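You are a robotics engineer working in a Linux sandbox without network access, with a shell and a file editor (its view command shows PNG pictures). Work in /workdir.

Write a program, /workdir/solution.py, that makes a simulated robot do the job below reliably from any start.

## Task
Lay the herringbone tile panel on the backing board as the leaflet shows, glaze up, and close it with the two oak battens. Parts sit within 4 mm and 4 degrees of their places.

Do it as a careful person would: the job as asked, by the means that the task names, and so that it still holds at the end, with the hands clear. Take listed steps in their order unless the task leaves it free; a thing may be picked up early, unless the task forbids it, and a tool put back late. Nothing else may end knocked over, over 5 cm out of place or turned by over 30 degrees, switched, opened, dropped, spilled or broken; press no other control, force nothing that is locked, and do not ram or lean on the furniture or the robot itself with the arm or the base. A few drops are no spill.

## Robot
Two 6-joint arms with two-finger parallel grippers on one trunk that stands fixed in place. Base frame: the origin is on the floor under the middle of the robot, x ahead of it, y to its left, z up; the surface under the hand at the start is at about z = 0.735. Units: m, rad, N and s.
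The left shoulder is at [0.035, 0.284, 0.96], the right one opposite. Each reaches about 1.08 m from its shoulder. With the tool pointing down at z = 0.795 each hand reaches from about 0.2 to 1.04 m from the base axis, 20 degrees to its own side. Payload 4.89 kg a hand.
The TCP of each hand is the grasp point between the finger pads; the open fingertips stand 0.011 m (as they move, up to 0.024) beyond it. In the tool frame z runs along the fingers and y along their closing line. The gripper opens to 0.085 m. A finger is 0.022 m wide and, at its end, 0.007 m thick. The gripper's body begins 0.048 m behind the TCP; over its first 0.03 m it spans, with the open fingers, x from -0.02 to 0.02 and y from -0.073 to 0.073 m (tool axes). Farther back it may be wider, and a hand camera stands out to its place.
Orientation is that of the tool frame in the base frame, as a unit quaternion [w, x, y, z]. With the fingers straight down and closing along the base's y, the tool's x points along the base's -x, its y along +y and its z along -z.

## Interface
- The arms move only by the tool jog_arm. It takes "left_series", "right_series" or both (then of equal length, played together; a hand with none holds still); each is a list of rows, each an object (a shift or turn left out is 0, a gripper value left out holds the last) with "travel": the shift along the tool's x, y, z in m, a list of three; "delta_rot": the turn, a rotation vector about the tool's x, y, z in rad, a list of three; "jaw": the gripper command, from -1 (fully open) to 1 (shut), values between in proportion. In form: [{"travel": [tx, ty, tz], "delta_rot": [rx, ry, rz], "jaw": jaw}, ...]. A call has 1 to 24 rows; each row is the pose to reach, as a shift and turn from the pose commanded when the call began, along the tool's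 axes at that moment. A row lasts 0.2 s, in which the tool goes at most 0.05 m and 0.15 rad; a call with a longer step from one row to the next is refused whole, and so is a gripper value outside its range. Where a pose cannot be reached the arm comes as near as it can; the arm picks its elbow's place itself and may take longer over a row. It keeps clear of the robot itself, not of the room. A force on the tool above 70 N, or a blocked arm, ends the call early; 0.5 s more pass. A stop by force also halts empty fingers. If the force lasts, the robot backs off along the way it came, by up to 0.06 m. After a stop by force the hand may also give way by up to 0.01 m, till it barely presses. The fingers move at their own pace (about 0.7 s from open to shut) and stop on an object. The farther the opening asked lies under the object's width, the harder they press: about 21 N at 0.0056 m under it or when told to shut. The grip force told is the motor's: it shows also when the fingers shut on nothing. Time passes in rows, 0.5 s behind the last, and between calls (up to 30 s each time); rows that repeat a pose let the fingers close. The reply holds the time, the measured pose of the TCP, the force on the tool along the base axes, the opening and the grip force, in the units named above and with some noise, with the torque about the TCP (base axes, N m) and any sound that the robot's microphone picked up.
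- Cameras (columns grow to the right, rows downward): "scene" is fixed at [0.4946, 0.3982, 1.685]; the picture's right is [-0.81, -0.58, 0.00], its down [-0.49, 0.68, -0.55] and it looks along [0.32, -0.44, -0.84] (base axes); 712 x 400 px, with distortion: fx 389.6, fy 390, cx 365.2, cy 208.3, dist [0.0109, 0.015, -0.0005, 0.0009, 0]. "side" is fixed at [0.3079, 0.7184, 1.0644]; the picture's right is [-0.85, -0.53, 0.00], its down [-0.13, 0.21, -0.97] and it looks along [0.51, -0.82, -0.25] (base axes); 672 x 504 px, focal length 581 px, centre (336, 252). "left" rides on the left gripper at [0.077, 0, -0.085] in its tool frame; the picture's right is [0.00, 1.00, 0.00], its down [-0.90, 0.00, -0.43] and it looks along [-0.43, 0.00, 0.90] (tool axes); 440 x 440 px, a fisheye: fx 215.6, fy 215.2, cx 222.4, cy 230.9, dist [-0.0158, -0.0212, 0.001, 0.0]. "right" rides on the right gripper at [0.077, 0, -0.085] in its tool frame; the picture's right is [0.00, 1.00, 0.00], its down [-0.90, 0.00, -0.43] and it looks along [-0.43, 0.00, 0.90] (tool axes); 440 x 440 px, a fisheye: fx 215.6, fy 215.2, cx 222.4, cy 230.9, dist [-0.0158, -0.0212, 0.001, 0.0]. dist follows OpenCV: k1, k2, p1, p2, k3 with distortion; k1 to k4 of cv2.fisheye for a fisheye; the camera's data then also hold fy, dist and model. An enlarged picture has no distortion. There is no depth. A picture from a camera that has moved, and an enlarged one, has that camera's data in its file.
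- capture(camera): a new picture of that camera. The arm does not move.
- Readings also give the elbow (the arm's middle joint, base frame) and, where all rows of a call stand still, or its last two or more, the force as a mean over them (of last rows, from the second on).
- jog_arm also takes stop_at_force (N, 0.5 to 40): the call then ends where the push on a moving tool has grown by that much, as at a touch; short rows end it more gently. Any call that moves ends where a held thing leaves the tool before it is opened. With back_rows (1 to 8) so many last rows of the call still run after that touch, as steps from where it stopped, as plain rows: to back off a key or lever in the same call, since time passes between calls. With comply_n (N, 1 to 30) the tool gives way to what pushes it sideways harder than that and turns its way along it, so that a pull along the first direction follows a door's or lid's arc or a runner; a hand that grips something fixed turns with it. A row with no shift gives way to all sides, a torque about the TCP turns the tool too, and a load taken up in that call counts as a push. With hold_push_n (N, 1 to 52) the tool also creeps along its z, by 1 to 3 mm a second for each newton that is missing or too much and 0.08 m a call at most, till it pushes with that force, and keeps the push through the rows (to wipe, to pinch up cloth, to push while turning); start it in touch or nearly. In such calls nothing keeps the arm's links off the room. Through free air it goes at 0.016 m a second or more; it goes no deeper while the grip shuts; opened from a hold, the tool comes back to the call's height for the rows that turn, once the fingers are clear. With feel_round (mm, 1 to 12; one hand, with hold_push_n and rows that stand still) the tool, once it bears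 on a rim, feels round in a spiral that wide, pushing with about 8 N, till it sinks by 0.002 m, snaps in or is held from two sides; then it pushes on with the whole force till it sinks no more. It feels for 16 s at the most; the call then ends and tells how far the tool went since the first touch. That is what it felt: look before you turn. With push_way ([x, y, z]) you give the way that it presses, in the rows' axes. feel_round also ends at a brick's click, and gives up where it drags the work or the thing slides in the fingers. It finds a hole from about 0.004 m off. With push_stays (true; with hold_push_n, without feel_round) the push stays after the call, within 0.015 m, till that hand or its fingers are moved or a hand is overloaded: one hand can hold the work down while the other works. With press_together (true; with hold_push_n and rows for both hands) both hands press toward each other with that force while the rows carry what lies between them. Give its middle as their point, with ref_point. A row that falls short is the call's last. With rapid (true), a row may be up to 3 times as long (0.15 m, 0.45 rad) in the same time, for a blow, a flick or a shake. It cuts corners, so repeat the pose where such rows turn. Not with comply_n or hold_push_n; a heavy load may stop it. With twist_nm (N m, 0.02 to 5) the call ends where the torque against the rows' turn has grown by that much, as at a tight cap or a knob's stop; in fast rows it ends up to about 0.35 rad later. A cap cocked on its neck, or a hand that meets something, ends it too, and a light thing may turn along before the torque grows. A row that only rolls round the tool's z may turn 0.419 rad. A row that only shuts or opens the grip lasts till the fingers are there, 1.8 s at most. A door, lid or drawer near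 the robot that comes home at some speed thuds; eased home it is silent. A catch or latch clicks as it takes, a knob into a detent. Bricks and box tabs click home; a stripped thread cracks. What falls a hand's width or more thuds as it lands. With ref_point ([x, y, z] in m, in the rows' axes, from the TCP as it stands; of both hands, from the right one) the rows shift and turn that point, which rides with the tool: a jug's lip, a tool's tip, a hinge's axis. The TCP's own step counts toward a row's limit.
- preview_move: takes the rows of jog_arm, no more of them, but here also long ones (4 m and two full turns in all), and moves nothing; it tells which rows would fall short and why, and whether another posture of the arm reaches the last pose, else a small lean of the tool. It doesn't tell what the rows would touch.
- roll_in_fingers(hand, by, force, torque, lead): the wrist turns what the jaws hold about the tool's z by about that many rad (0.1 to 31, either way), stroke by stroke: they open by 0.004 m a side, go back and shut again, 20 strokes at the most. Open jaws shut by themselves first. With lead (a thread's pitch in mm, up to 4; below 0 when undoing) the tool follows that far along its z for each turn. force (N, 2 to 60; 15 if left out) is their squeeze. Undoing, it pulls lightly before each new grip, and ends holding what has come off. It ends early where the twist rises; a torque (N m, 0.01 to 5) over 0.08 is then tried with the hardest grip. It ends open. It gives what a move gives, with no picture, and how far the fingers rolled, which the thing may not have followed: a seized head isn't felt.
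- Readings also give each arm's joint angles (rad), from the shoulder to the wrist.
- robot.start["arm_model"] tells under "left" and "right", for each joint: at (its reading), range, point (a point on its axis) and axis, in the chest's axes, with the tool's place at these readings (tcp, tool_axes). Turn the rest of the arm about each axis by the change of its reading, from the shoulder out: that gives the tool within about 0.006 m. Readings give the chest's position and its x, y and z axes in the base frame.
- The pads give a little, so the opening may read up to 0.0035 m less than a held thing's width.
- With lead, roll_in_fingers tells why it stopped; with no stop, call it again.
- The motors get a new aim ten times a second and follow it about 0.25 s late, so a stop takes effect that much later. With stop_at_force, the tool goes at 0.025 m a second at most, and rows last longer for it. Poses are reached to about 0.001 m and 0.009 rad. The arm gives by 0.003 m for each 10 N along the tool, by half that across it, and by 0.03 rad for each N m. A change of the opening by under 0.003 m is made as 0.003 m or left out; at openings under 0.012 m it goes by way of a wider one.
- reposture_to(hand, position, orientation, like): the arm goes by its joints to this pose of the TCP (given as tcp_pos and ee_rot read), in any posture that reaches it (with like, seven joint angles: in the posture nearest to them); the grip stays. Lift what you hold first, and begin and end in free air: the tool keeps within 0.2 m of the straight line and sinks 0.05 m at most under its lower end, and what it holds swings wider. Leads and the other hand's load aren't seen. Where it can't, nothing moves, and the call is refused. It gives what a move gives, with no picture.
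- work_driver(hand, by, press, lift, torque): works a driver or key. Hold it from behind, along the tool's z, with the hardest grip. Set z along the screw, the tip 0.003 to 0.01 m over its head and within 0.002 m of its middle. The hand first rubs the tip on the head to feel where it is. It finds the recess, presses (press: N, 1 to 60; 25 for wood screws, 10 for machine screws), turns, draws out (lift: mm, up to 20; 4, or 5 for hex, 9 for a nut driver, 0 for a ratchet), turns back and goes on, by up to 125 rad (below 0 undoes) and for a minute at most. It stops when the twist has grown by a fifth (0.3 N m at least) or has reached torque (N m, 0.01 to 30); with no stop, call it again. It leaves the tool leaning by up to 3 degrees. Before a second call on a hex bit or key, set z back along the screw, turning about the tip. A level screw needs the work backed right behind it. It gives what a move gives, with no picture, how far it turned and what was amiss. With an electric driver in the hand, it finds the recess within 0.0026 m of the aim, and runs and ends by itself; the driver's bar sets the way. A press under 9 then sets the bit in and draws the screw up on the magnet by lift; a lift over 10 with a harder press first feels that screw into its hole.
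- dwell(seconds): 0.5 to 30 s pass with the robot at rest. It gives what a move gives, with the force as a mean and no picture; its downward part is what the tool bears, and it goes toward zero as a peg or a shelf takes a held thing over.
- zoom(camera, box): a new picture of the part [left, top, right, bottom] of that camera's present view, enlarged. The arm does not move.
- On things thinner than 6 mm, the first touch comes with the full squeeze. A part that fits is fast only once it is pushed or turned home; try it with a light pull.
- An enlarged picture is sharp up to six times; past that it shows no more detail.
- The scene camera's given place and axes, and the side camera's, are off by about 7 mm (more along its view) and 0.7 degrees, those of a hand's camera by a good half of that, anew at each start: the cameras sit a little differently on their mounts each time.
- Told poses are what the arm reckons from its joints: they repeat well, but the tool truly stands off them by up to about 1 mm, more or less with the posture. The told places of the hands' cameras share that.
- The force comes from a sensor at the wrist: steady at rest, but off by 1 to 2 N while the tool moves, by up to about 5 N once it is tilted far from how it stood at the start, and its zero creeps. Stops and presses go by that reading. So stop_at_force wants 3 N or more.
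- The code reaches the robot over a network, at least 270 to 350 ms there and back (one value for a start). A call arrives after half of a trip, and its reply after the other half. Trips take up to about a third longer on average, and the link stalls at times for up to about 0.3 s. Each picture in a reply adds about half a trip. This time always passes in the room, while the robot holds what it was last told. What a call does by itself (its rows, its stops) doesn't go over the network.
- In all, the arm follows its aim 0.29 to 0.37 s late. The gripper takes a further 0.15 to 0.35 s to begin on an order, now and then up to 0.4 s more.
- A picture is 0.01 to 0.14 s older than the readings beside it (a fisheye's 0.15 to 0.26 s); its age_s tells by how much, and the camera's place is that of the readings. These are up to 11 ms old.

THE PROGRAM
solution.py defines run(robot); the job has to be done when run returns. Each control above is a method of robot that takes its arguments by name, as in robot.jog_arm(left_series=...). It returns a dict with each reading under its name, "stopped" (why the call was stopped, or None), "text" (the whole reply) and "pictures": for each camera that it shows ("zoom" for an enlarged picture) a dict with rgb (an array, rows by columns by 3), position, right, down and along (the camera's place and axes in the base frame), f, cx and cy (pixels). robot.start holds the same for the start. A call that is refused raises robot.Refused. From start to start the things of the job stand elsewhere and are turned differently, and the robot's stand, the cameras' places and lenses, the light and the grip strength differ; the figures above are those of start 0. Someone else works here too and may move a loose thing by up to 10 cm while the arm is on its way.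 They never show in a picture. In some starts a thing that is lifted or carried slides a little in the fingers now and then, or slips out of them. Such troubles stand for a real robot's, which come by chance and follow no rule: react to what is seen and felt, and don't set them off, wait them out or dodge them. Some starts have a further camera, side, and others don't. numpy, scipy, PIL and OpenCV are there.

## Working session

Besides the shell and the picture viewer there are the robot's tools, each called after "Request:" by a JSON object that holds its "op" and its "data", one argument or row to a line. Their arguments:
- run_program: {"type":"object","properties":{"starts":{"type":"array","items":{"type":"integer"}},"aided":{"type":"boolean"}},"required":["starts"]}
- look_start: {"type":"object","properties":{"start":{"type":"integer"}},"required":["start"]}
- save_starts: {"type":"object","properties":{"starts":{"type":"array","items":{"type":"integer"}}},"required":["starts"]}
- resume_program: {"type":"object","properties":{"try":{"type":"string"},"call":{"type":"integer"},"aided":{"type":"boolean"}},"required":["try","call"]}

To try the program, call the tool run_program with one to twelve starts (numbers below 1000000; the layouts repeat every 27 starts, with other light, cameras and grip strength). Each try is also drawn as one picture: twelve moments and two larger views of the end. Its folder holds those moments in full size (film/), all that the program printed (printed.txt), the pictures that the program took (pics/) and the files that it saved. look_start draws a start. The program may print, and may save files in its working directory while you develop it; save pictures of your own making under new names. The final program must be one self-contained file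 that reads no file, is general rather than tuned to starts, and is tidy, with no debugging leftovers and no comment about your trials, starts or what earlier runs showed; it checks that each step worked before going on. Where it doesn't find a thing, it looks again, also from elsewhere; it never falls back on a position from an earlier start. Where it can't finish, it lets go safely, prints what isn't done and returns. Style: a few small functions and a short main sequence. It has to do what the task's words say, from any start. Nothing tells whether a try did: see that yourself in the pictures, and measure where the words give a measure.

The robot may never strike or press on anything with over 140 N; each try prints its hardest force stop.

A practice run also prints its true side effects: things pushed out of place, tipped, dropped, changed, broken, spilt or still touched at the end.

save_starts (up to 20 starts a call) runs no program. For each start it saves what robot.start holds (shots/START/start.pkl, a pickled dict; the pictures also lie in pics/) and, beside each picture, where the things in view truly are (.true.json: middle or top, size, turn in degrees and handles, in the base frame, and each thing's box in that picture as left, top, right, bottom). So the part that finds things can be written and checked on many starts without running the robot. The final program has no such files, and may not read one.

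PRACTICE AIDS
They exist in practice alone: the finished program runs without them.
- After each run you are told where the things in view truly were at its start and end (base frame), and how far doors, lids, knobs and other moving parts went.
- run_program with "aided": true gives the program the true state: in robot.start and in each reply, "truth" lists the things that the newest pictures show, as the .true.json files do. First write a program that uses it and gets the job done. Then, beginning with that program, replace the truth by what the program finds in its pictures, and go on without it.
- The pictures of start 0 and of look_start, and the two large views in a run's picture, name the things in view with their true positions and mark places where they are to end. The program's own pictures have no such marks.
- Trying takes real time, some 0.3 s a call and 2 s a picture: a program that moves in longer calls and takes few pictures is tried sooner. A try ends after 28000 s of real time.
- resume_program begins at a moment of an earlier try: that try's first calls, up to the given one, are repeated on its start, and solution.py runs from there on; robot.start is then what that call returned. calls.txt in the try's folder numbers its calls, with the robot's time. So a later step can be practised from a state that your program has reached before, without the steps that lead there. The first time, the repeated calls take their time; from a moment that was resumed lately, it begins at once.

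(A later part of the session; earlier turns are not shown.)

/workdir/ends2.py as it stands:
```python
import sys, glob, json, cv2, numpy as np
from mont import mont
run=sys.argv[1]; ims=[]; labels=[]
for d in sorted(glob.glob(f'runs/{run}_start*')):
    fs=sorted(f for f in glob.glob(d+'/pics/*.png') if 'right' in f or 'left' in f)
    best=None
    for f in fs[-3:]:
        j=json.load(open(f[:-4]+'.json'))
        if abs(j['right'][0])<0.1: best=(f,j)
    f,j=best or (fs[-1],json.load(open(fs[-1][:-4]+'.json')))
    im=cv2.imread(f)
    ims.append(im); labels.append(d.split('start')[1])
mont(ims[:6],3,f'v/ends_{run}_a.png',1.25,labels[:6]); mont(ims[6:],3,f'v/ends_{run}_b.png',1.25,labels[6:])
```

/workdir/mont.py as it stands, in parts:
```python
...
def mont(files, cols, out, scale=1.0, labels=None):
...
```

View /workdir/v/ends_020_a.png

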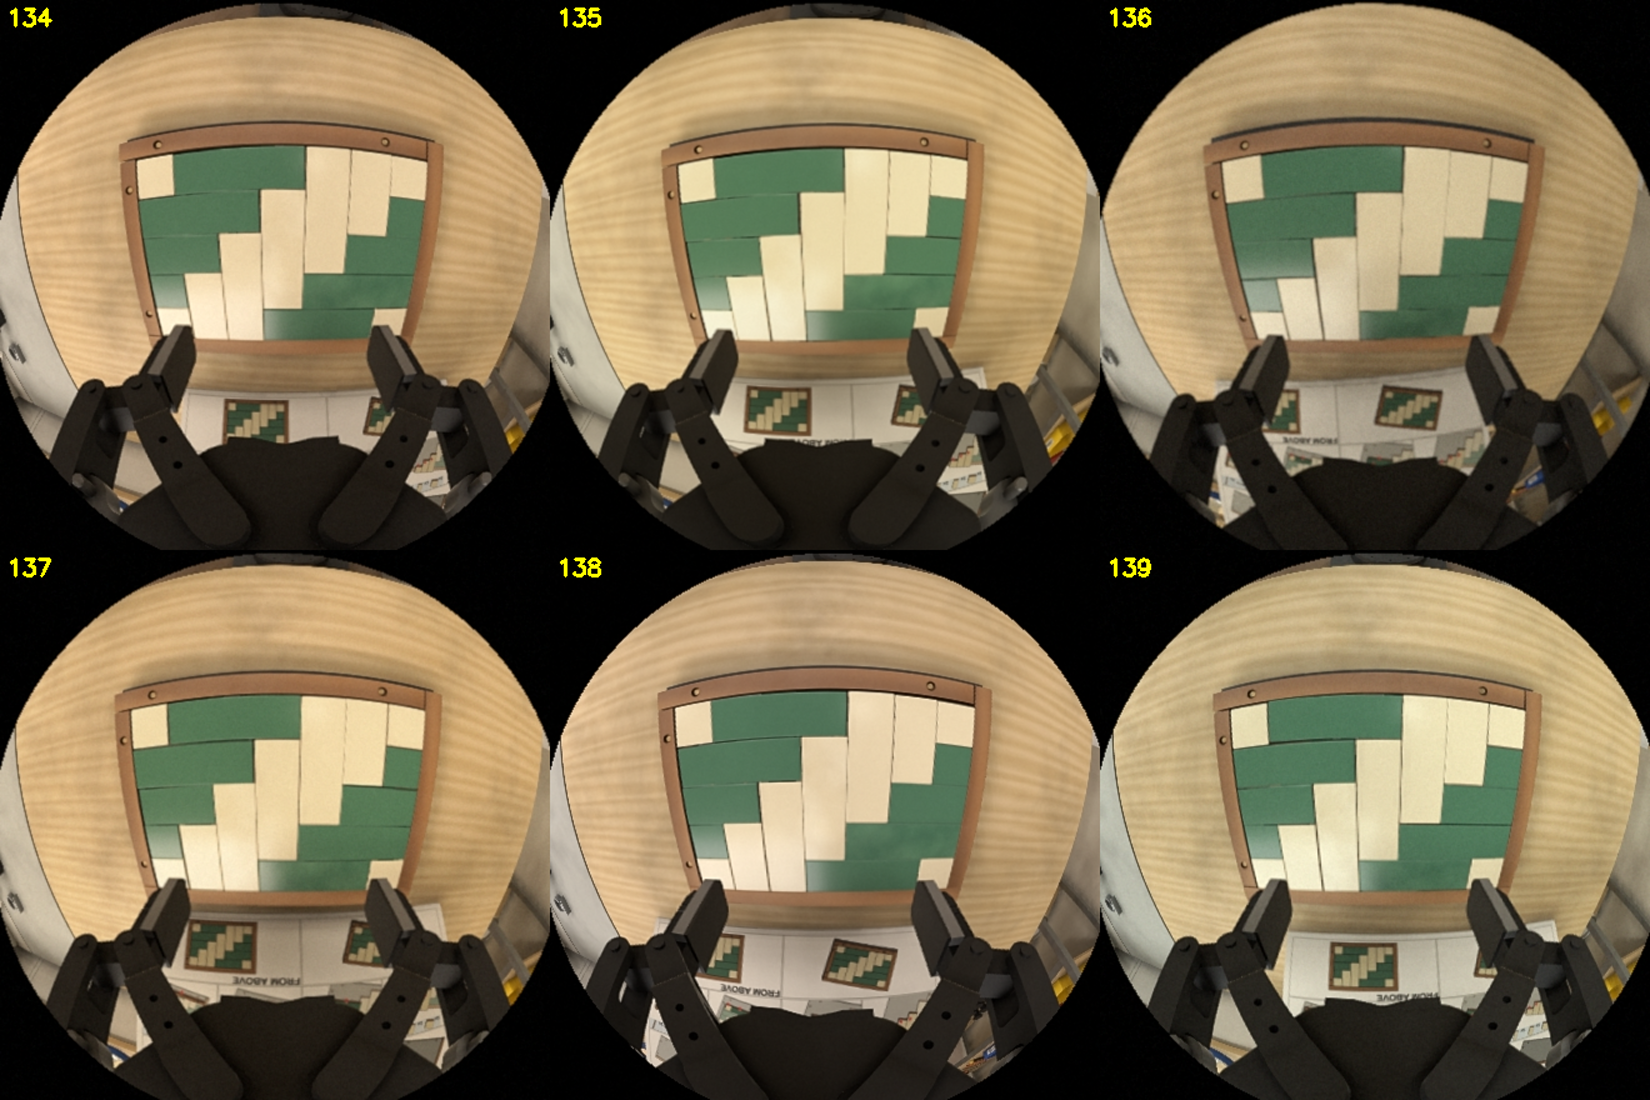

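View /workdir/v/ends_020_b.png

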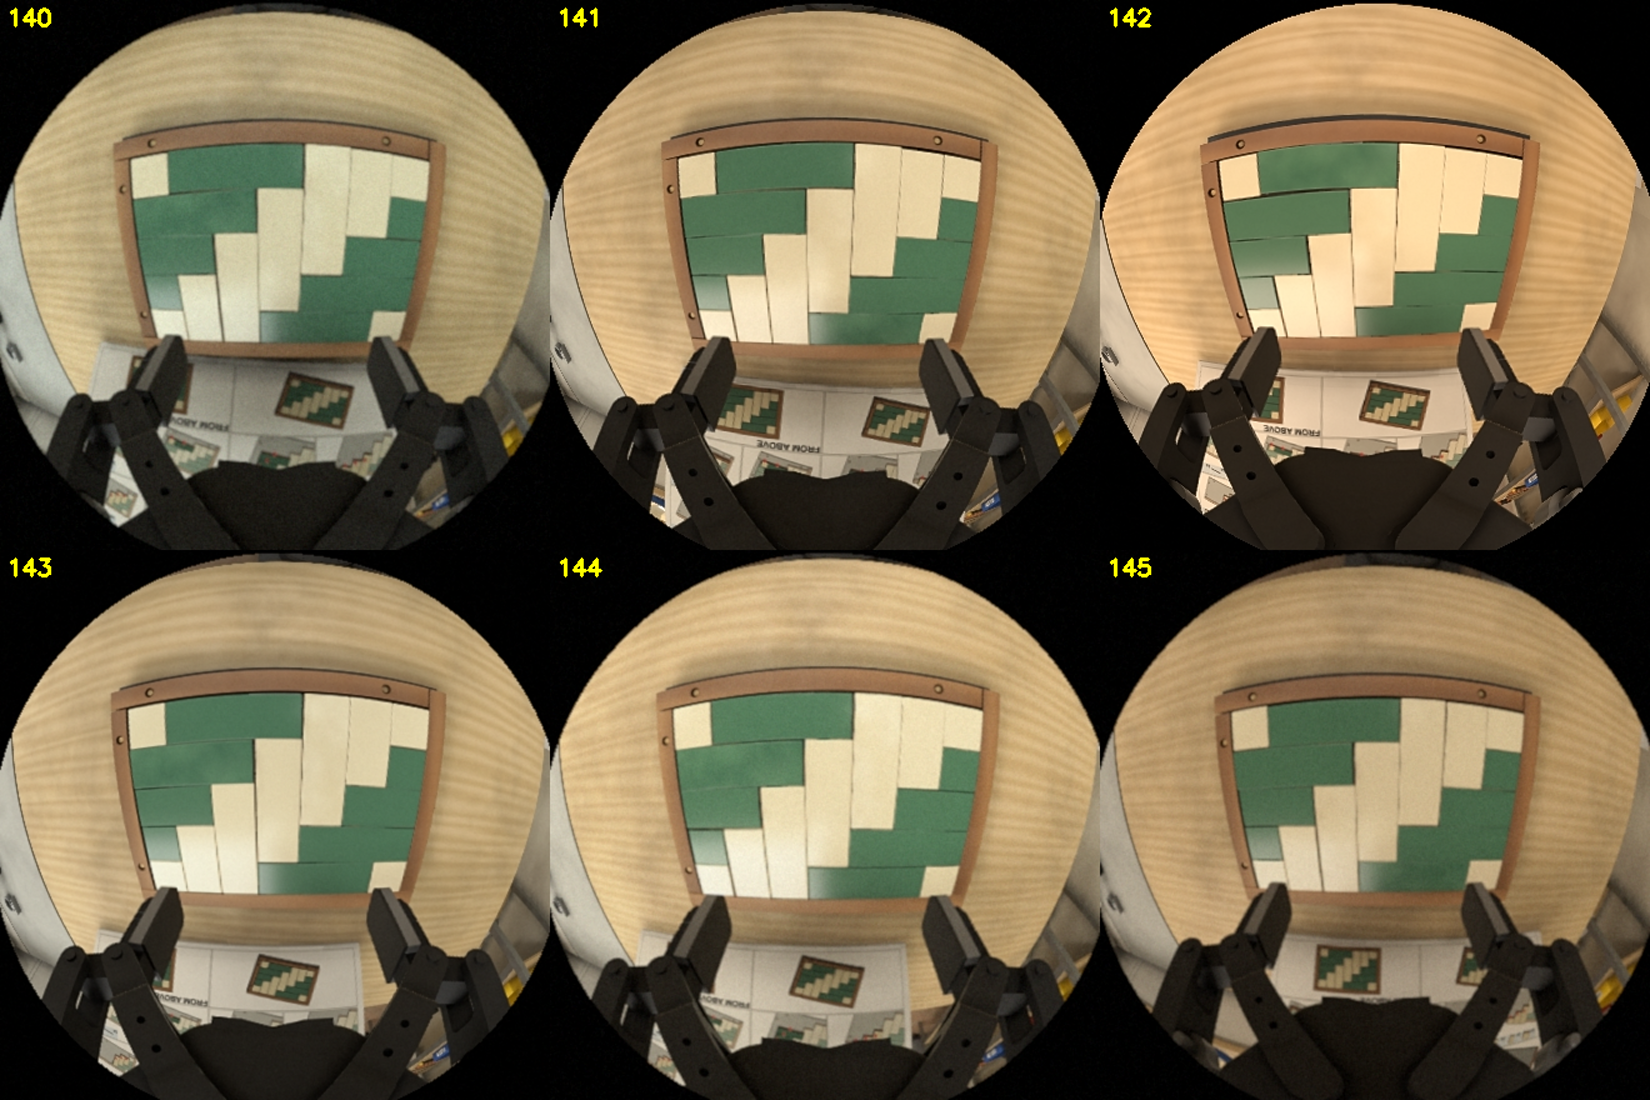

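Request:
{"op": "run_program", "data": {
  "starts": [146,147,148,149,150,151,152,153,154,155,156,157]
}}

```text
start 146: the program ran to its end; ended at 1258 s after 596 calls; force stops 0; side effects: none; picture: runs/021_start146/film.png
truly, at the start (base frame, m): long cream tile middle [0.687, 0.229, 0.744], turned -12.0 degrees; long cream tile middle [0.675, -0.232, 0.744], turned -4.0 degrees; long cream tile middle [0.949, 0.263, 0.744], turned -95.0 degrees; long green tile middle [0.647, -0.394, 0.744], turned 36.0 degrees; long green tile middle [0.73, 0.355, 0.744], turned 1.0 degrees; long green tile middle [0.784, -0.393, 0.744], turned -69.0 degrees; long green tile middle [0.827, 0.213, 0.744], turned 3.0 degrees; short cream tile middle [0.623, -0.119, 0.744], turned -1.0 degrees; short cream tile middle [0.826, 0.29, 0.744], turned -9.0 degrees; short green tile middle [0.829, -0.268, 0.744], turned 2.0 degrees; short green tile middle [0.673, 0.298, 0.744], turned -179.0 degrees; square cream tile middle [0.949, -0.364, 0.744], turned 53.0 degrees; square cream tile middle [0.883, -0.341, 0.744], turned -88.0 degrees; square cream tile middle [0.992, -0.245, 0.744], turned 126.0 degrees; square cream tile middle [0.842, 0.373, 0.744], turned -121.0 degrees; square green tile middle [0.914, -0.224, 0.744], turned 44.0 degrees
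truly, at the end (base frame, m): long cream tile middle [0.851, 0.007, 0.758], turned 0.0 degrees; long cream tile middle [0.812, 0.046, 0.758], turned 0.0 degrees; long cream tile middle [0.891, -0.033, 0.758], turned 180.0 degrees; long green tile middle [0.811, -0.073, 0.758], turned 91.0 degrees; long green tile middle [0.931, 0.046, 0.758], turned 90.0 degrees; long green tile middle [0.771, -0.034, 0.758], turned -89.0 degrees; long green tile middle [0.891, 0.086, 0.758], turned 90.0 degrees; short cream tile middle [0.792, 0.086, 0.758], turned 0.0 degrees; short cream tile middle [0.911, -0.073, 0.758], turned 0.0 degrees; short green tile middle [0.851, -0.093, 0.758], turned 91.0 degrees; short green tile middle [0.851, 0.106, 0.758], turned -90.0 degrees; square cream tile middle [0.931, -0.114, 0.758], turned 0.0 degrees; square cream tile middle [0.771, 0.126, 0.758], turned -90.0 degrees; square cream tile middle [0.771, -0.114, 0.758], turned 90.0 degrees; square cream tile middle [0.931, 0.126, 0.758], turned 180.0 degrees; square green tile middle [0.811, 0.126, 0.758], turned 90.0 degrees
Looking again, as the fingers met something.

start 147: the program ran to its end; ended at 1324 s after 607 calls; force stops 0; side effects: none; picture: runs/021_start147/film.png
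truly, at the start (base frame, m): long cream tile middle [0.674, 0.165, 0.744], turned 2.0 degrees; long cream tile middle [0.678, -0.266, 0.744], turned 5.0 degrees; long cream tile middle [0.686, 0.237, 0.744], turned -175.0 degrees; long green tile middle [0.687, -0.359, 0.744], turned -2.0 degrees; long green tile middle [0.691, 0.31, 0.744], turned 11.0 degrees; long green tile middle [0.71, -0.452, 0.744], turned -5.0 degrees; long green tile middle [0.853, 0.174, 0.744], turned -6.0 degrees; short cream tile middle [0.819, -0.258, 0.744], turned 0.0 degrees; short cream tile middle [0.831, 0.244, 0.744], turned 7.0 degrees; short green tile middle [0.835, -0.337, 0.744], turned 7.0 degrees; short green tile middle [0.829, 0.319, 0.744], turned -10.0 degrees; square cream tile middle [0.957, -0.396, 0.744], turned -25.0 degrees; square cream tile middle [1.041, -0.333, 0.744], turned -8.0 degrees; square cream tile middle [0.928, -0.267, 0.744], turned -40.0 degrees; square cream tile middle [0.949, 0.318, 0.744], turned -87.0 degrees; square green tile middle [0.884, -0.433, 0.744], turned 8.0 degrees
truly, at the end (base frame, m): long cream tile middle [0.812, -0.003, 0.758], turned 0.0 degrees; long cream tile middle [0.851, -0.043, 0.758], turned 0.0 degrees; long cream tile middle [0.891, -0.083, 0.758], turned -180.0 degrees; long green tile middle [0.931, -0.004, 0.758], turned -90.0 degrees; long green tile middle [0.891, 0.036, 0.758], turned 90.0 degrees; long green tile middle [0.812, -0.124, 0.758], turned -89.0 degrees; long green tile middle [0.771, -0.083, 0.758], turned -89.0 degrees; short cream tile middle [0.792, 0.036, 0.758], turned 0.0 degrees; short cream tile middle [0.911, -0.124, 0.758], turned 0.0 degrees; short green tile middle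 [0.852, -0.144, 0.758], turned 91.0 degrees; short green tile middle [0.852, 0.056, 0.758], turned -90.0 degrees; square cream tile middle [0.931, -0.164, 0.758], turned -90.0 degrees; square cream tile middle [0.771, -0.164, 0.758], turned 0.0 degrees; square cream tile middle [0.772, 0.076, 0.758], turned 0.0 degrees; square cream tile middle [0.931, 0.076, 0.758], turned 0.0 degrees; square green tile middle [0.812, 0.076, 0.758], turned 0.0 degrees
Looking again, as the part slipped out of the fingers.

start 148: the program ran to its end; ended at 1299 s after 611 calls; force stops 0; side effects: none; picture: runs/021_start148/film.png
truly, at the start (base frame, m): long cream tile middle [0.686, 0.218, 0.744], turned 6.0 degrees; long cream tile middle [0.688, -0.214, 0.744], turned 3.0 degrees; long cream tile middle [0.693, 0.3, 0.744], turned 14.0 degrees; long green tile middle [0.689, -0.284, 0.744], turned 0.0 degrees; long green tile middle [0.645, 0.374, 0.744], turned -6.0 degrees; long green tile middle [0.66, -0.383, 0.744], turned -114.0 degrees; long green tile middle [0.979, 0.226, 0.744], turned -174.0 degrees; short cream tile middle [0.838, -0.209, 0.744], turned 4.0 degrees; short cream tile middle [1.018, 0.349, 0.744], turned 146.0 degrees; short green tile middle [0.809, -0.269, 0.744], turned -1.0 degrees; short green tile middle [0.804, 0.318, 0.744], turned -104.0 degrees; square cream tile middle [0.989, -0.303, 0.744], turned 57.0 degrees; square cream tile middle [0.893, -0.329, 0.744], turned -17.0 degrees; square cream tile middle [0.949, -0.232, 0.744], turned 86.0 degrees; square cream tile middle [0.813, 0.229, 0.744], turned -107.0 degrees; square green tile middle [0.772, -0.355, 0.744], turned -156.0 degrees
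truly, at the end (base frame, m): long cream tile middle [0.812, 0.047, 0.758], turned 0.0 degrees; long cream tile middle [0.851, 0.007, 0.758], turned -1.0 degrees; long cream tile middle [0.891, -0.034, 0.758], turned 0.0 degrees; long green tile middle [0.812, -0.075, 0.758], turned -90.0 degrees; long green tile middle [0.931, 0.046, 0.758], turned -90.0 degrees; long green tile middle [0.891, 0.086, 0.758], turned -90.0 degrees; long green tile middle [0.771, -0.034, 0.758], turned -91.0 degrees; short cream tile middle [0.792, 0.086, 0.758], turned 0.0 degrees; short cream tile middle [0.911, -0.074, 0.758], turned -180.0 degrees; short green tile middle [0.852, -0.094, 0.758], turned -89.0 degrees; short green tile middle [0.852, 0.106, 0.758], turned -90.0 degrees; square cream tile middle [0.772, -0.114, 0.758], turned 90.0 degrees; square cream tile middle [0.772, 0.126, 0.758], turned 0.0 degrees; square cream tile middle [0.931, -0.114, 0.758], turned 0.0 degrees; square cream tile middle [0.931, 0.126, 0.758], turned 180.0 degrees; square green tile middle [0.811, 0.126, 0.758], turned -90.0 degrees

start 149: the program ran to its end; ended at 1354 s after 616 calls; force stops 0; side effects: none; picture: runs/021_start149/film.png
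truly, at the start (base frame, m): long cream tile middle [0.66, 0.109, 0.744], turned 4.0 degrees; long cream tile middle [0.705, -0.311, 0.744], turned -1.0 degrees; long cream tile middle [0.683, 0.176, 0.744], turned 2.0 degrees; long green tile middle [0.693, -0.368, 0.744], turned -1.0 degrees; long green tile middle [0.675, 0.264, 0.744], turned -170.0 degrees; long green tile middle [0.739, -0.463, 0.744], turned 0.0 degrees; long green tile middle [0.869, 0.124, 0.744], turned 2.0 degrees; short cream tile middle [0.803, -0.337, 0.744], turned 87.0 degrees; short cream tile middle [0.806, 0.2, 0.744], turned -1.0 degrees; short green tile middle [1.004, -0.44, 0.744], turned -90.0 degrees; short green tile middle [0.891, 0.26, 0.744], turned 6.0 degrees; square cream tile middle [0.868, -0.306, 0.744], turned -152.0 degrees; square cream tile middle [0.889, -0.435, 0.744], turned -76.0 degrees; square cream tile middle [0.964, -0.33, 0.744], turned -112.0 degrees; square cream tile middle [0.909, 0.194, 0.744], turned 24.0 degrees; square green tile middle [0.887, -0.372, 0.744], turned 15.0 degrees
truly, at the end (base frame, m): long cream tile middle [0.812, -0.054, 0.758], turned 0.0 degrees; long cream tile middle [0.891, -0.133, 0.758], turned 0.0 degrees; long cream tile middle [0.851, -0.093, 0.758], turned 0.0 degrees; long green tile middle [0.931, -0.054, 0.758], turned -90.0 degrees; long green tile middle [0.812, -0.174, 0.758], turned -90.0 degrees; long green tile middle [0.891, -0.014, 0.758], turned -90.0 degrees; long green tile middle [0.771, -0.134, 0.758], turned 89.0 degrees; short cream tile middle [0.791, -0.014, 0.758], turned 0.0 degrees; short cream tile middle [0.911, -0.174, 0.758], turned 0.0 degrees; short green tile middle [0.852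, -0.194, 0.758], turned -89.0 degrees; short green tile middle [0.851, 0.006, 0.758], turned 90.0 degrees; square cream tile middle [0.772, 0.026, 0.758], turned -180.0 degrees; square cream tile middle [0.931, -0.214, 0.758], turned 0.0 degrees; square cream tile middle [0.772, -0.214, 0.758], turned -90.0 degrees; square cream tile middle [0.931, 0.026, 0.758], turned 90.0 degrees; square green tile middle [0.812, 0.026, 0.758], turned 0.0 degrees

start 150: the program ran to its end; ended at 1452 s after 670 calls; force stops 0; side effects: none; picture: runs/021_start150/film.png
truly, at the start (base frame, m): long cream tile middle [0.683, 0.173, 0.744], turned -1.0 degrees; long cream tile middle [0.668, -0.262, 0.744], turned 7.0 degrees; long cream tile middle [0.674, 0.241, 0.744], turned 4.0 degrees; long green tile middle [0.731, -0.45, 0.744], turned 1.0 degrees; long green tile middle [0.691, 0.317, 0.744], turned 9.0 degrees; long green tile middle [0.648, -0.355, 0.744], turned -150.0 degrees; long green tile middle [0.839, 0.168, 0.744], turned 0.0 degrees; short cream tile middle [0.799, -0.263, 0.744], turned -4.0 degrees; short cream tile middle [0.883, 0.233, 0.744], turned -158.0 degrees; short green tile middle [0.768, -0.335, 0.744], turned 16.0 degrees; short green tile middle [0.815, 0.307, 0.744], turned 0.0 degrees; square cream tile middle [0.878, -0.275, 0.744], turned 10.0 degrees; square cream tile middle [1.056, -0.416, 0.744], turned -12.0 degrees; square cream tile middle [0.989, -0.282, 0.744], turned -109.0 degrees; square cream tile middle [0.979, 0.249, 0.744], turned -27.0 degrees; square green tile middle [0.87, -0.387, 0.744], turned 127.0 degrees
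truly, at the end (base frame, m): long cream tile middle [0.891, -0.083, 0.758], turned 0.0 degrees; long cream tile middle [0.81, -0.004, 0.758], turned 0.0 degrees; long cream tile middle [0.851, -0.044, 0.758], turned 0.0 degrees; long green tile middle [0.812, -0.125, 0.758], turned 90.0 degrees; long green tile middle [0.891, 0.036, 0.758], turned 90.0 degrees; long green tile middle [0.931, -0.004, 0.758], turned -90.0 degrees; long green tile middle [0.771, -0.084, 0.758], turned 91.0 degrees; short cream tile middle [0.792, 0.036, 0.758], turned 0.0 degrees; short cream tile middle [0.911, -0.123, 0.758], turned 180.0 degrees; short green tile middle [0.852, 0.056, 0.758], turned 90.0 degrees; short green tile middle [0.852, -0.144, 0.758], turned 91.0 degrees; square cream tile middle [0.931, 0.076, 0.758], turned 90.0 degrees; square cream tile middle [0.771, -0.164, 0.758], turned 0.0 degrees; square cream tile middle [0.772, 0.076, 0.758], turned -90.0 degrees; square cream tile middle [0.931, -0.164, 0.758], turned -90.0 degrees; square green tile middle [0.812, 0.076, 0.758], turned 90.0 degrees
Looking again, as the part slipped out of the fingers.
Looking again, as the part slipped out of the fingers.
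Looking again, as the part slipped out of the fingers.

start 151: the program ran to its end; ended at 1277 s after 618 calls; force stops 0; side effects: none; picture: runs/021_start151/film.png
truly, at the start (base frame, m): long cream tile middle [0.665, 0.214, 0.744], turned 0.0 degrees; long cream tile middle [0.703, -0.205, 0.744], turned 3.0 degrees; long cream tile middle [0.686, 0.292, 0.744], turned -1.0 degrees; long green tile middle [0.69, -0.277, 0.744], turned 0.0 degrees; long green tile middle [0.675, 0.373, 0.744], turned -3.0 degrees; long green tile middle [0.673, -0.401, 0.744], turned 71.0 degrees; long green tile middle [0.807, 0.223, 0.744], turned 4.0 degrees; short cream tile middle [0.848, -0.227, 0.744], turned 72.0 degrees; short cream tile middle [1.007, 0.362, 0.744], turned 38.0 degrees; short green tile middle [1.008, -0.293, 0.744], turned -9.0 degrees; short green tile middle [0.894, 0.313, 0.744], turned 69.0 degrees; square cream tile middle [0.789, -0.35, 0.744], turned -47.0 degrees; square cream tile middle [0.91, -0.33, 0.744], turned -102.0 degrees; square cream tile middle [0.941, -0.212, 0.744], turned 169.0 degrees; square cream tile middle [0.974, 0.252, 0.744], turned -96.0 degrees; square green tile middle [0.973, -0.376, 0.744], turned -166.0 degrees
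truly, at the end (base frame, m): long cream tile middle [0.811, 0.047, 0.758], turned 0.0 degrees; long cream tile middle [0.891, -0.034, 0.758], turned 0.0 degrees; long cream tile middle [0.851, 0.006, 0.758], turned 0.0 degrees; long green tile middle [0.771, -0.034, 0.758], turned -89.0 degrees; long green tile middle [0.931, 0.046, 0.758], turned -90.0 degrees; long green tile middle [0.811, -0.074, 0.758], turned 90.0 degrees; long green tile middle [0.892, 0.086, 0.758], turned 90.0 degrees; short cream tile middle [0.792, 0.086, 0.758], turned 0.0 degrees; short cream tile middle [0.911, -0.073, 0.758], turned 0.0 degrees; short green tile middle [0.851, -0.094, 0.758], turned -90.0 degrees; short green tile middle [0.852, 0.106, 0.758], turned 90.0 degrees; square cream tile middle [0.931, 0.126, 0.758], turned 0.0 degrees; square cream tile middle [0.772, 0.126, 0.758], turned -90.0 degrees; square cream tile middle [0.931, -0.114, 0.758], turned 90.0 degrees; square cream tile middle [0.771, -0.114, 0.758], turned -90.0 degrees; square green tile middle [0.891, -0.114, 0.758], turned -90.0 degrees
Looking again, as the fingers met something.
Looking again, as the part slipped out of the fingers.

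start 152: the program ran to its end; ended at 1348 s after 633 calls; force stops 0; side effects: none; picture: runs/021_start152/film.png
truly, at the start (base frame, m): long cream tile middle [0.694, 0.064, 0.744], turned 3.0 degrees; long cream tile middle [0.671, -0.353, 0.744], turned 2.0 degrees; long cream tile middle [0.696, 0.134, 0.744], turned -3.0 degrees; long green tile middle [0.658, -0.441, 0.744], turned 3.0 degrees; long green tile middle [0.674, 0.225, 0.744], turned 0.0 degrees; long green tile middle [0.664, -0.518, 0.744], turned -175.0 degrees; long green tile middle [0.834, 0.075, 0.744], turned 1.0 degrees; short cream tile middle [0.855, -0.362, 0.744], turned 1.0 degrees; short cream tile middle [0.819, 0.137, 0.744], turned 0.0 degrees; short green tile middle [0.819, -0.427, 0.744], turned 0.0 degrees; short green tile middle [0.813, 0.203, 0.744], turned -18.0 degrees; square cream tile middle [0.778, -0.509, 0.744], turned 6.0 degrees; square cream tile middle [1.049, -0.434, 0.744], turned -94.0 degrees; square cream tile middle [0.938, -0.495, 0.744], turned 37.0 degrees; square cream tile middle [0.936, 0.097, 0.744], turned 175.0 degrees; square green tile middle [0.939, -0.424, 0.744], turned 175.0 degrees
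truly, at the end (base frame, m): long cream tile middle [0.851, -0.143, 0.758], turned 0.0 degrees; long cream tile middle [0.812, -0.103, 0.758], turned 0.0 degrees; long cream tile middle [0.891, -0.183, 0.758], turned 0.0 degrees; long green tile middle [0.812, -0.225, 0.758], turned 90.0 degrees; long green tile middle [0.891, -0.064, 0.758], turned 90.0 degrees; long green tile middle [0.931, -0.104, 0.758], turned -90.0 degrees; long green tile middle [0.771, -0.183, 0.758], turned -89.0 degrees; short cream tile middle [0.911, -0.223, 0.758], turned 0.0 degrees; short cream tile middle [0.792, -0.064, 0.758], turned 0.0 degrees; short green tile middle [0.852, -0.044, 0.758], turned -90.0 degrees; short green tile middle [0.851, -0.244, 0.758], turned -90.0 degrees; square cream tile middle [0.931, -0.024, 0.758], turned 0.0 degrees; square cream tile middle [0.772, -0.263, 0.758], turned -90.0 degrees; square cream tile middle [0.771, -0.024, 0.758], turned 0.0 degrees; square cream tile middle [0.931, -0.264, 0.758], turned -90.0 degrees; square green tile middle [0.811, -0.024, 0.758], turned 180.0 degrees
Looking again, as the fingers did not get the part.
Looking again, as the part slipped out of the fingers.

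start 153: the program ran to its end; ended at 1294 s after 606 calls; force stops 0; side effects: none; picture: runs/021_start153/film.png
truly, at the start (base frame, m): long cream tile middle [0.701, 0.181, 0.744], turned -1.0 degrees; long cream tile middle [0.699, -0.266, 0.744], turned 2.0 degrees; long cream tile middle [0.69, 0.237, 0.744], turned 0.0 degrees; long green tile middle [0.661, -0.332, 0.744], turned 2.0 degrees; long green tile middle [0.691, 0.314, 0.744], turned 10.0 degrees; long green tile middle [0.663, -0.437, 0.744], turned -160.0 degrees; long green tile middle [0.836, 0.176, 0.744], turned -3.0 degrees; short cream tile middle [0.824, -0.269, 0.744], turned 3.0 degrees; short cream tile middle [1.039, 0.201, 0.744], turned 11.0 degrees; short green tile middle [0.803, -0.338, 0.744], turned 8.0 degrees; short green tile middle [0.808, 0.286, 0.744], turned -74.0 degrees; square cream tile middle [0.789, -0.406, 0.744], turned -174.0 degrees; square cream tile middle [0.913, -0.394, 0.744], turned -122.0 degrees; square cream tile middle [0.957, -0.271, 0.744], turned 157.0 degrees; square cream tile middle [0.934, 0.2, 0.744], turned -3.0 degrees; square green tile middle [1.04, -0.356, 0.744], turned -8.0 degrees
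truly, at the end (base frame, m): long cream tile middle [0.891, -0.083, 0.758], turned 0.0 degrees; long cream tile middle [0.851, -0.044, 0.758], turned 0.0 degrees; long cream tile middle [0.812, -0.003, 0.758], turned 0.0 degrees; long green tile middle [0.931, -0.004, 0.758], turned 90.0 degrees; long green tile middle [0.891, 0.036, 0.758], turned 90.0 degrees; long green tile middle [0.812, -0.125, 0.758], turned -89.0 degrees; long green tile middle [0.771, -0.083, 0.758], turned -89.0 degrees; short cream tile middle [0.792, 0.036, 0.758], turned 0.0 degrees; short cream tile middle [0.911, -0.124, 0.758], turned 0.0 degrees; short green tile middle [0.852, -0.144, 0.758], turned 91.0 degrees; short green tile middle [0.852, 0.056, 0.758], turned -90.0 degrees; square cream tile middle [0.772, 0.076, 0.758], turned -180.0 degrees; square cream tile middle [0.931, -0.164, 0.758], turned -180.0 degrees; square cream tile middle [0.772, -0.164, 0.758], turned 180.0 degrees; square cream tile middle [0.931, 0.076, 0.758], turned -90.0 degrees; square green tile middle [0.812, 0.076, 0.758], turned -90.0 degrees

start 154: the program ran to its end; ended at 1327 s after 630 calls; force stops 0; side effects: none; picture: runs/021_start154/film.png
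truly, at the start (base frame, m): long cream tile middle [1.083, 0.253, 0.744], turned -113.0 degrees; long cream tile middle [0.684, -0.269, 0.744], turned 1.0 degrees; long cream tile middle [0.678, 0.207, 0.744], turned 99.0 degrees; long green tile middle [0.69, -0.327, 0.744], turned 0.0 degrees; long green tile middle [0.677, 0.326, 0.744], turned -3.0 degrees; long green tile middle [0.64, -0.443, 0.744], turned -130.0 degrees; long green tile middle [0.864, 0.171, 0.744], turned 7.0 degrees; short cream tile middle [0.825, -0.254, 0.744], turned -3.0 degrees; short cream tile middle [0.831, 0.243, 0.744], turned 7.0 degrees; short green tile middle [0.886, -0.335, 0.744], turned 24.0 degrees; short green tile middle [0.826, 0.305, 0.744], turned -3.0 degrees; square cream tile middle [0.755, -0.386, 0.744], turned 87.0 degrees; square cream tile middle [0.907, -0.426, 0.744], turned 102.0 degrees; square cream tile middle [0.986, -0.386, 0.744], turned 110.0 degrees; square cream tile middle [0.959, 0.243, 0.744], turned 29.0 degrees; square green tile middle [0.974, -0.274, 0.744], turned 62.0 degrees
truly, at the end (base frame, m): long cream tile middle [0.891, -0.083, 0.758], turned 180.0 degrees; long cream tile middle [0.85, -0.043, 0.758], turned 0.0 degrees; long cream tile middle [0.81, -0.003, 0.758], turned 180.0 degrees; long green tile middle [0.812, -0.124, 0.758], turned -90.0 degrees; long green tile middle [0.891, 0.036, 0.758], turned -90.0 degrees; long green tile middle [0.931, -0.004, 0.758], turned -90.0 degrees; long green tile middle [0.771, -0.084, 0.758], turned 91.0 degrees; short cream tile middle [0.792, 0.036, 0.758], turned 0.0 degrees; short cream tile middle [0.911, -0.124, 0.758], turned 0.0 degrees; short green tile middle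 [0.852, -0.144, 0.758], turned 91.0 degrees; short green tile middle [0.852, 0.056, 0.758], turned -90.0 degrees; square cream tile middle [0.931, 0.076, 0.758], turned 0.0 degrees; square cream tile middle [0.772, 0.076, 0.758], turned 90.0 degrees; square cream tile middle [0.771, -0.164, 0.758], turned 90.0 degrees; square cream tile middle [0.931, -0.164, 0.758], turned -90.0 degrees; square green tile middle [0.892, -0.164, 0.758], turned 90.0 degrees

start 155: the program ran to its end; ended at 1517 s after 676 calls; force stops 0; side effects: none; picture: runs/021_start155/film.png
truly, at the start (base frame, m): long cream tile middle [0.658, 0.159, 0.744], turned 0.0 degrees; long cream tile middle [0.667, -0.301, 0.744], turned -24.0 degrees; long cream tile middle [0.675, 0.236, 0.744], turned -8.0 degrees; long green tile middle [0.796, -0.452, 0.744], turned 0.0 degrees; long green tile middle [0.675, 0.323, 0.744], turned 3.0 degrees; long green tile middle [0.67, -0.396, 0.744], turned 0.0 degrees; long green tile middle [0.851, 0.166, 0.744], turned -1.0 degrees; short cream tile middle [0.994, -0.381, 0.744], turned 76.0 degrees; short cream tile middle [0.842, 0.234, 0.744], turned 0.0 degrees; short green tile middle [0.788, -0.318, 0.744], turned -7.0 degrees; short green tile middle [0.824, 0.309, 0.744], turned 14.0 degrees; square cream tile middle [0.824, -0.247, 0.744], turned -82.0 degrees; square cream tile middle [0.881, -0.341, 0.744], turned -26.0 degrees; square cream tile middle [0.892, -0.262, 0.744], turned -134.0 degrees; square cream tile middle [1.002, 0.299, 0.744], turned 115.0 degrees; square green tile middle [0.984, -0.285, 0.744], turned -52.0 degrees
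truly, at the end (base frame, m): long cream tile middle [0.811, -0.003, 0.758], turned 0.0 degrees; long cream tile middle [0.851, -0.043, 0.758], turned 0.0 degrees; long cream tile middle [0.891, -0.083, 0.758], turned 0.0 degrees; long green tile middle [0.811, -0.125, 0.758], turned -90.0 degrees; long green tile middle [0.891, 0.036, 0.758], turned 90.0 degrees; long green tile middle [0.931, -0.004, 0.758], turned -90.0 degrees; long green tile middle [0.771, -0.084, 0.758], turned -91.0 degrees; short cream tile middle [0.911, -0.124, 0.758], turned 0.0 degrees; short cream tile middle [0.792, 0.036, 0.758], turned 0.0 degrees; short green tile middle [0.851, 0.056, 0.758], turned -90.0 degrees; short green tile middle [0.851, -0.144, 0.758], turned -90.0 degrees; square cream tile middle [0.931, 0.076, 0.758], turned -90.0 degrees; square cream tile middle [0.773, 0.076, 0.758], turned 0.0 degrees; square cream tile middle [0.931, -0.164, 0.758], turned 180.0 degrees; square cream tile middle [0.772, -0.164, 0.758], turned -90.0 degrees; square green tile middle [0.812, 0.076, 0.758], turned -90.0 degrees
Looking again, as the fingers did not get the part.
Looking again, as the part slipped out of the fingers.

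start 156: the program ran to its end; ended at 1346 s after 627 calls; force stops 0; side effects: none; picture: runs/021_start156/film.png
truly, at the start (base frame, m): long cream tile middle [0.666, 0.057, 0.744], turned 5.0 degrees; long cream tile middle [0.69, -0.367, 0.744], turned 1.0 degrees; long cream tile middle [0.666, 0.131, 0.744], turned -10.0 degrees; long green tile middle [0.681, -0.427, 0.744], turned -4.0 degrees; long green tile middle [0.665, 0.205, 0.744], turned -3.0 degrees; long green tile middle [0.589, -0.552, 0.744], turned 79.0 degrees; long green tile middle [0.821, 0.076, 0.744], turned 4.0 degrees; short cream tile middle [0.701, -0.51, 0.744], turned 74.0 degrees; short cream tile middle [0.844, 0.147, 0.744], turned -3.0 degrees; short green tile middle [0.88, -0.374, 0.744], turned -12.0 degrees; short green tile middle [0.785, 0.217, 0.744], turned -12.0 degrees; square cream tile middle [1.022, -0.468, 0.744], turned -96.0 degrees; square cream tile middle [1.028, -0.385, 0.744], turned 19.0 degrees; square cream tile middle [0.793, -0.443, 0.744], turned -60.0 degrees; square cream tile middle [0.94, 0.132, 0.744], turned 94.0 degrees; square green tile middle [0.92, -0.472, 0.744], turned 151.0 degrees
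truly, at the end (base frame, m): long cream tile middle [0.811, -0.104, 0.758], turned 0.0 degrees; long cream tile middle [0.891, -0.183, 0.758], turned 0.0 degrees; long cream tile middle [0.851, -0.144, 0.758], turned 0.0 degrees; long green tile middle [0.811, -0.225, 0.758], turned -90.0 degrees; long green tile middle [0.891, -0.064, 0.758], turned -90.0 degrees; long green tile middle [0.931, -0.104, 0.758], turned 90.0 degrees; long green tile middle [0.772, -0.183, 0.758], turned 90.0 degrees; short cream tile middle [0.791, -0.064, 0.758], turned 0.0 degrees; short cream tile middle [0.911, -0.224, 0.758], turned 0.0 degrees; short green tile middle [0.851, -0.244, 0.758], turned -90.0 degrees; short green tile middle [0.851, -0.044, 0.758], turned -90.0 degrees; square cream tile middle [0.931, -0.264, 0.758], turned 180.0 degrees; square cream tile middle [0.772, -0.264, 0.758], turned 0.0 degrees; square cream tile middle [0.931, -0.024, 0.758], turned -90.0 degrees; square cream tile middle [0.772, -0.024, 0.758], turned 90.0 degrees; square green tile middle [0.812, -0.024, 0.758], turned 180.0 degrees
Looking again, as the part slipped out of the fingers.
Looking again, as the part slipped out of the fingers.

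start 157: the program ran to its end; ended at 1167 s after 463 calls; force stops 0; side effects: none; picture: runs/021_start157/film.png
truly, at the start (base frame, m): long cream tile middle [0.703, 0.123, 0.744], turned -3.0 degrees; long cream tile middle [0.689, -0.34, 0.744], turned 25.0 degrees; long cream tile middle [0.69, 0.187, 0.744], turned 0.0 degrees; long green tile middle [0.83, -0.486, 0.744], turned -89.0 degrees; long green tile middle [0.665, 0.257, 0.744], turned -176.0 degrees; long green tile middle [0.705, -0.484, 0.744], turned 125.0 degrees; long green tile middle [0.839, 0.118, 0.744], turned 0.0 degrees; short cream tile middle [0.826, -0.312, 0.744], turned 0.0 degrees; short cream tile middle [0.84, 0.183, 0.744], turned -9.0 degrees; short green tile middle [0.848, -0.377, 0.744], turned -3.0 degrees; short green tile middle [0.841, 0.258, 0.744], turned 2.0 degrees; square cream tile middle [0.929, -0.504, 0.744], turned -16.0 degrees; square cream tile middle [1.025, -0.456, 0.744], turned 116.0 degrees; square cream tile middle [0.91, -0.312, 0.744], turned 11.0 degrees; square cream tile middle [0.963, 0.196, 0.744], turned -114.0 degrees; square green tile middle [0.977, -0.335, 0.744], turned 158.0 degrees
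truly, at the end (base frame, m): long cream tile middle [0.851, -0.094, 0.758], turned 0.0 degrees; long cream tile middle [0.726, -0.262, 0.759], turned 22.0 degrees; long cream tile middle [0.811, -0.054, 0.758], turned 0.0 degrees; long green tile middle [0.891, -0.014, 0.758], turned -90.0 degrees; long green tile middle [0.665, 0.257, 0.744], turned -176.0 degrees; long green tile middle [0.931, -0.054, 0.758], turned 90.0 degrees; long green tile middle [0.839, 0.118, 0.744], turned 0.0 degrees; short cream tile middle [0.791, -0.014, 0.758], turned 0.0 degrees; short cream tile middle [0.84, 0.183, 0.744], turned -9.0 degrees; short green tile middle [0.848, -0.377, 0.744], turned -3.0 degrees; short green tile middle [0.851, 0.006, 0.758], turned 90.0 degrees; square cream tile middle [0.771, 0.026, 0.758], turned 0.0 degrees; square cream tile middle [1.025, -0.456, 0.744], turned 116.0 degrees; square cream tile middle [0.931, 0.026, 0.758], turned 0.0 degrees; square cream tile middle [0.963, 0.196, 0.744], turned -114.0 degrees; square green tile middle [0.977, -0.335, 0.744], turned 158.0 degrees
Looking again, as the part slipped out of the fingers.
Looking again, as the part slipped out of the fingers.
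Looking again, as the part slipped out of the fingers.
Looking again, as there is no room for the fingers.
Not done, as a part was not found. Still to lay: cream 12 cm, cream 8 cm, cream 4 cm, green 4 cm, green 8 cm, green 12 cm, green 12 cm, cream 4 cm, oak 20 cm, oak 30 cm
```

```bash
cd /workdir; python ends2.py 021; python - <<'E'
import cv2
from mont import mont
mont(['v/ends_021_a.png','v/ends_021_b.png'],1,'v/ends_021.png',0.7)
E
grep -n . runs/021_start157/calls.txt | sed -n '290,400p' | cut -d: -f2- | awk '{printf "%s:%s:%s  ", $1,$2,substr($4,1,3)}'; echo; ls runs/021_start157/pics/*.png | sed 's/.*\///' | tail -75 | tr '\n' ' '
```

```text
290:670.9:jog  291:671.2:cap  292:673.6:jog  293:674.0:cap  294:678.4:jog  295:678.8:cap  296:681.5:jog  297:681.9:cap  298:687.3:jog  299:687.6:cap  300:694.0:jog  301:694.4:cap  302:698.5:jog  303:703.5:jog  304:705.7:jog  305:709.0:jog  306:710.4:jog  307:710.8:cap  308:712.2:jog  309:717.8:jog  310:719.8:jog  311:721.3:jog  312:722.8:jog  313:723.1:cap  314:727.1:jog  315:732.3:jog  316:734.8:jog  317:737.9:jog  318:740.5:jog  319:740.8:cap  320:742.2:jog  321:746.6:jog  322:748.2:jog  323:749.4:jog  324:751.0:jog  325:751.4:cap  326:753.7:jog  327:756.6:jog  328:757.8:jog  329:759.6:jog  330:760.9:jog  331:762.9:jog  332:763.3:cap  333:766.3:jog  334:769.9:jog  335:772.9:jog  336:774.1:jog  337:775.3:jog  338:778.1:jog  339:778.5:cap  340:780.3:jog  341:780.7:cap  342:782.5:jog  343:782.8:cap  344:785.4:jog  345:785.7:cap  346:788.0:jog  347:788.4:cap  348:790.4:jog  349:790.8:cap  350:792.7:jog  351:794.8:jog  352:795.1:cap  353:798.9:jog  354:799.3:cap  355:802.0:jog  356:802.4:cap  357:808.4:jog  358:810.8:jog  359:811.1:cap  360:842.7:jog  361:847.1:jog  362:847.4:cap  363:849.4:jog  364:849.8:cap  365:852.4:jog  366:852.7:cap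  367:854.7:jog  368:855.1:cap  369:857.1:jog  370:857.4:cap  371:859.2:jog  372:862.0:jog  373:862.3:cap  374:867.0:jog  375:867.4:cap  376:870.1:jog  377:870.5:cap  378:876.5:jog  379:878.7:jog  380:879.1:cap  381:909.3:jog  382:909.6:cap  383:911.4:jog  384:911.8:cap  385:914.3:jog  386:914.7:cap  387:916.7:jog  388:917.0:cap  389:918.8:jog  390:919.2:cap  391:921.2:jog  392:924.1:jog  393:924.5:cap  394:927.2:jog  395:930.8:jog  396:931.2:cap  397:933.9:jog  398:934.3:cap  399:940.3:jog  400:942.7:jog  
292_right.png 294_right.png 302_right.png 304_right.png 306_right.png 309_right.png 312_right.png 318_right.png 325_right.png 332_right.png 334_right.png 336_right.png 338_right.png 340_right.png 343_right.png 349_right.png 355_right.png 362_right.png 368_right.png 375_right.png 383_right.png 385_right.png 387_right.png 389_right.png 391_right.png 393_right.png 396_right.png 398_right.png 400_right.png 403_right.png 407_left.png 409_left.png 411_left.png 413_left.png 415_left.png 418_left.png 420_left.png 422_left.png 425_left.png 428_left.png 430_left.png 432_left.png 434_left.png 436_left.png 439_left.png 442_left.png 444_left.png 447_left.png 451_right.png 453_right.png 455_right.png 457_right.png 459_right.png 462_right.png 465_right.png 467_right.png 470_right.png 473_right.png 475_right.png 477_right.png 479_right.png 481_right.png 483_right.png 485_right.png 487_right.png 490_right.png 494_left.png 496_left.png 498_left.png 500_left.png 502_left.png 504_left.png 506_left.png 508_left.png 511_left.png 
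```

View /workdir/v/ends_021.png

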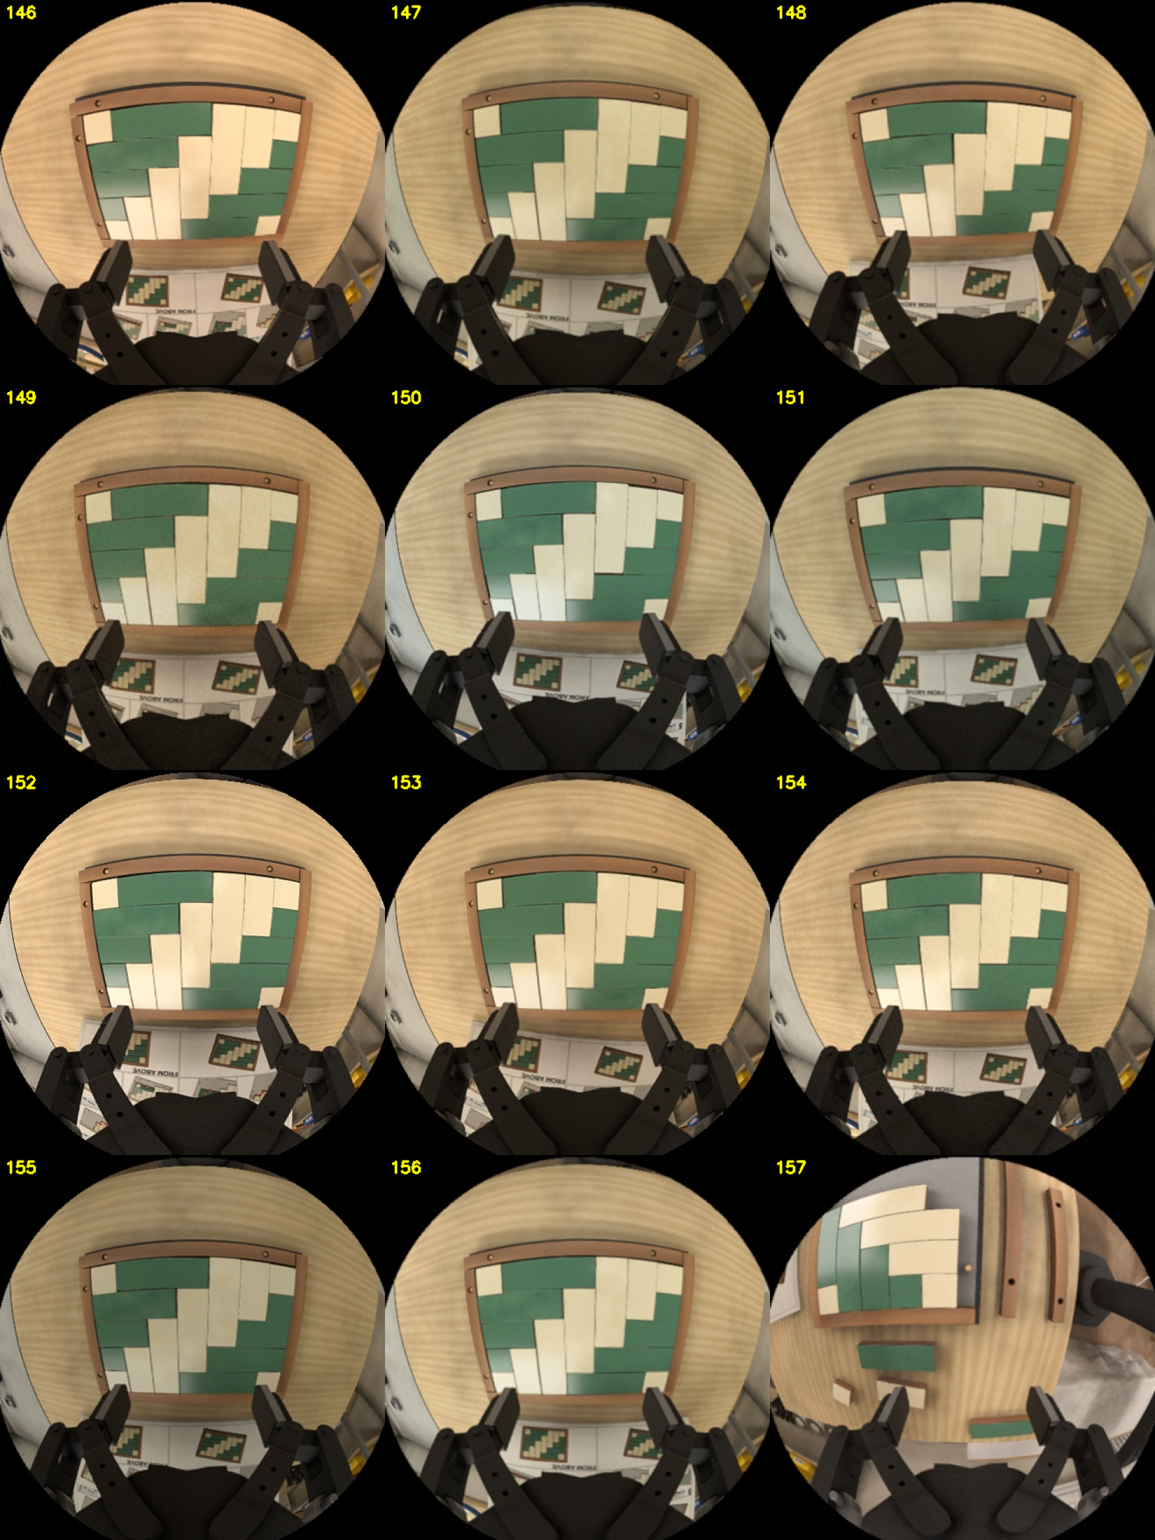

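```bash
cd /workdir; python - <<'E'
from mont import mont
n=[332,334,336,338,340,343,349,355,362,368,375,383,385,387,389]
mont([f'runs/021_start157/pics/{i}_right.png' for i in n[4:]+[391]],4,'v/f157.png',0.95,n[4:]+[391])
E
```

```text
(no output)
```

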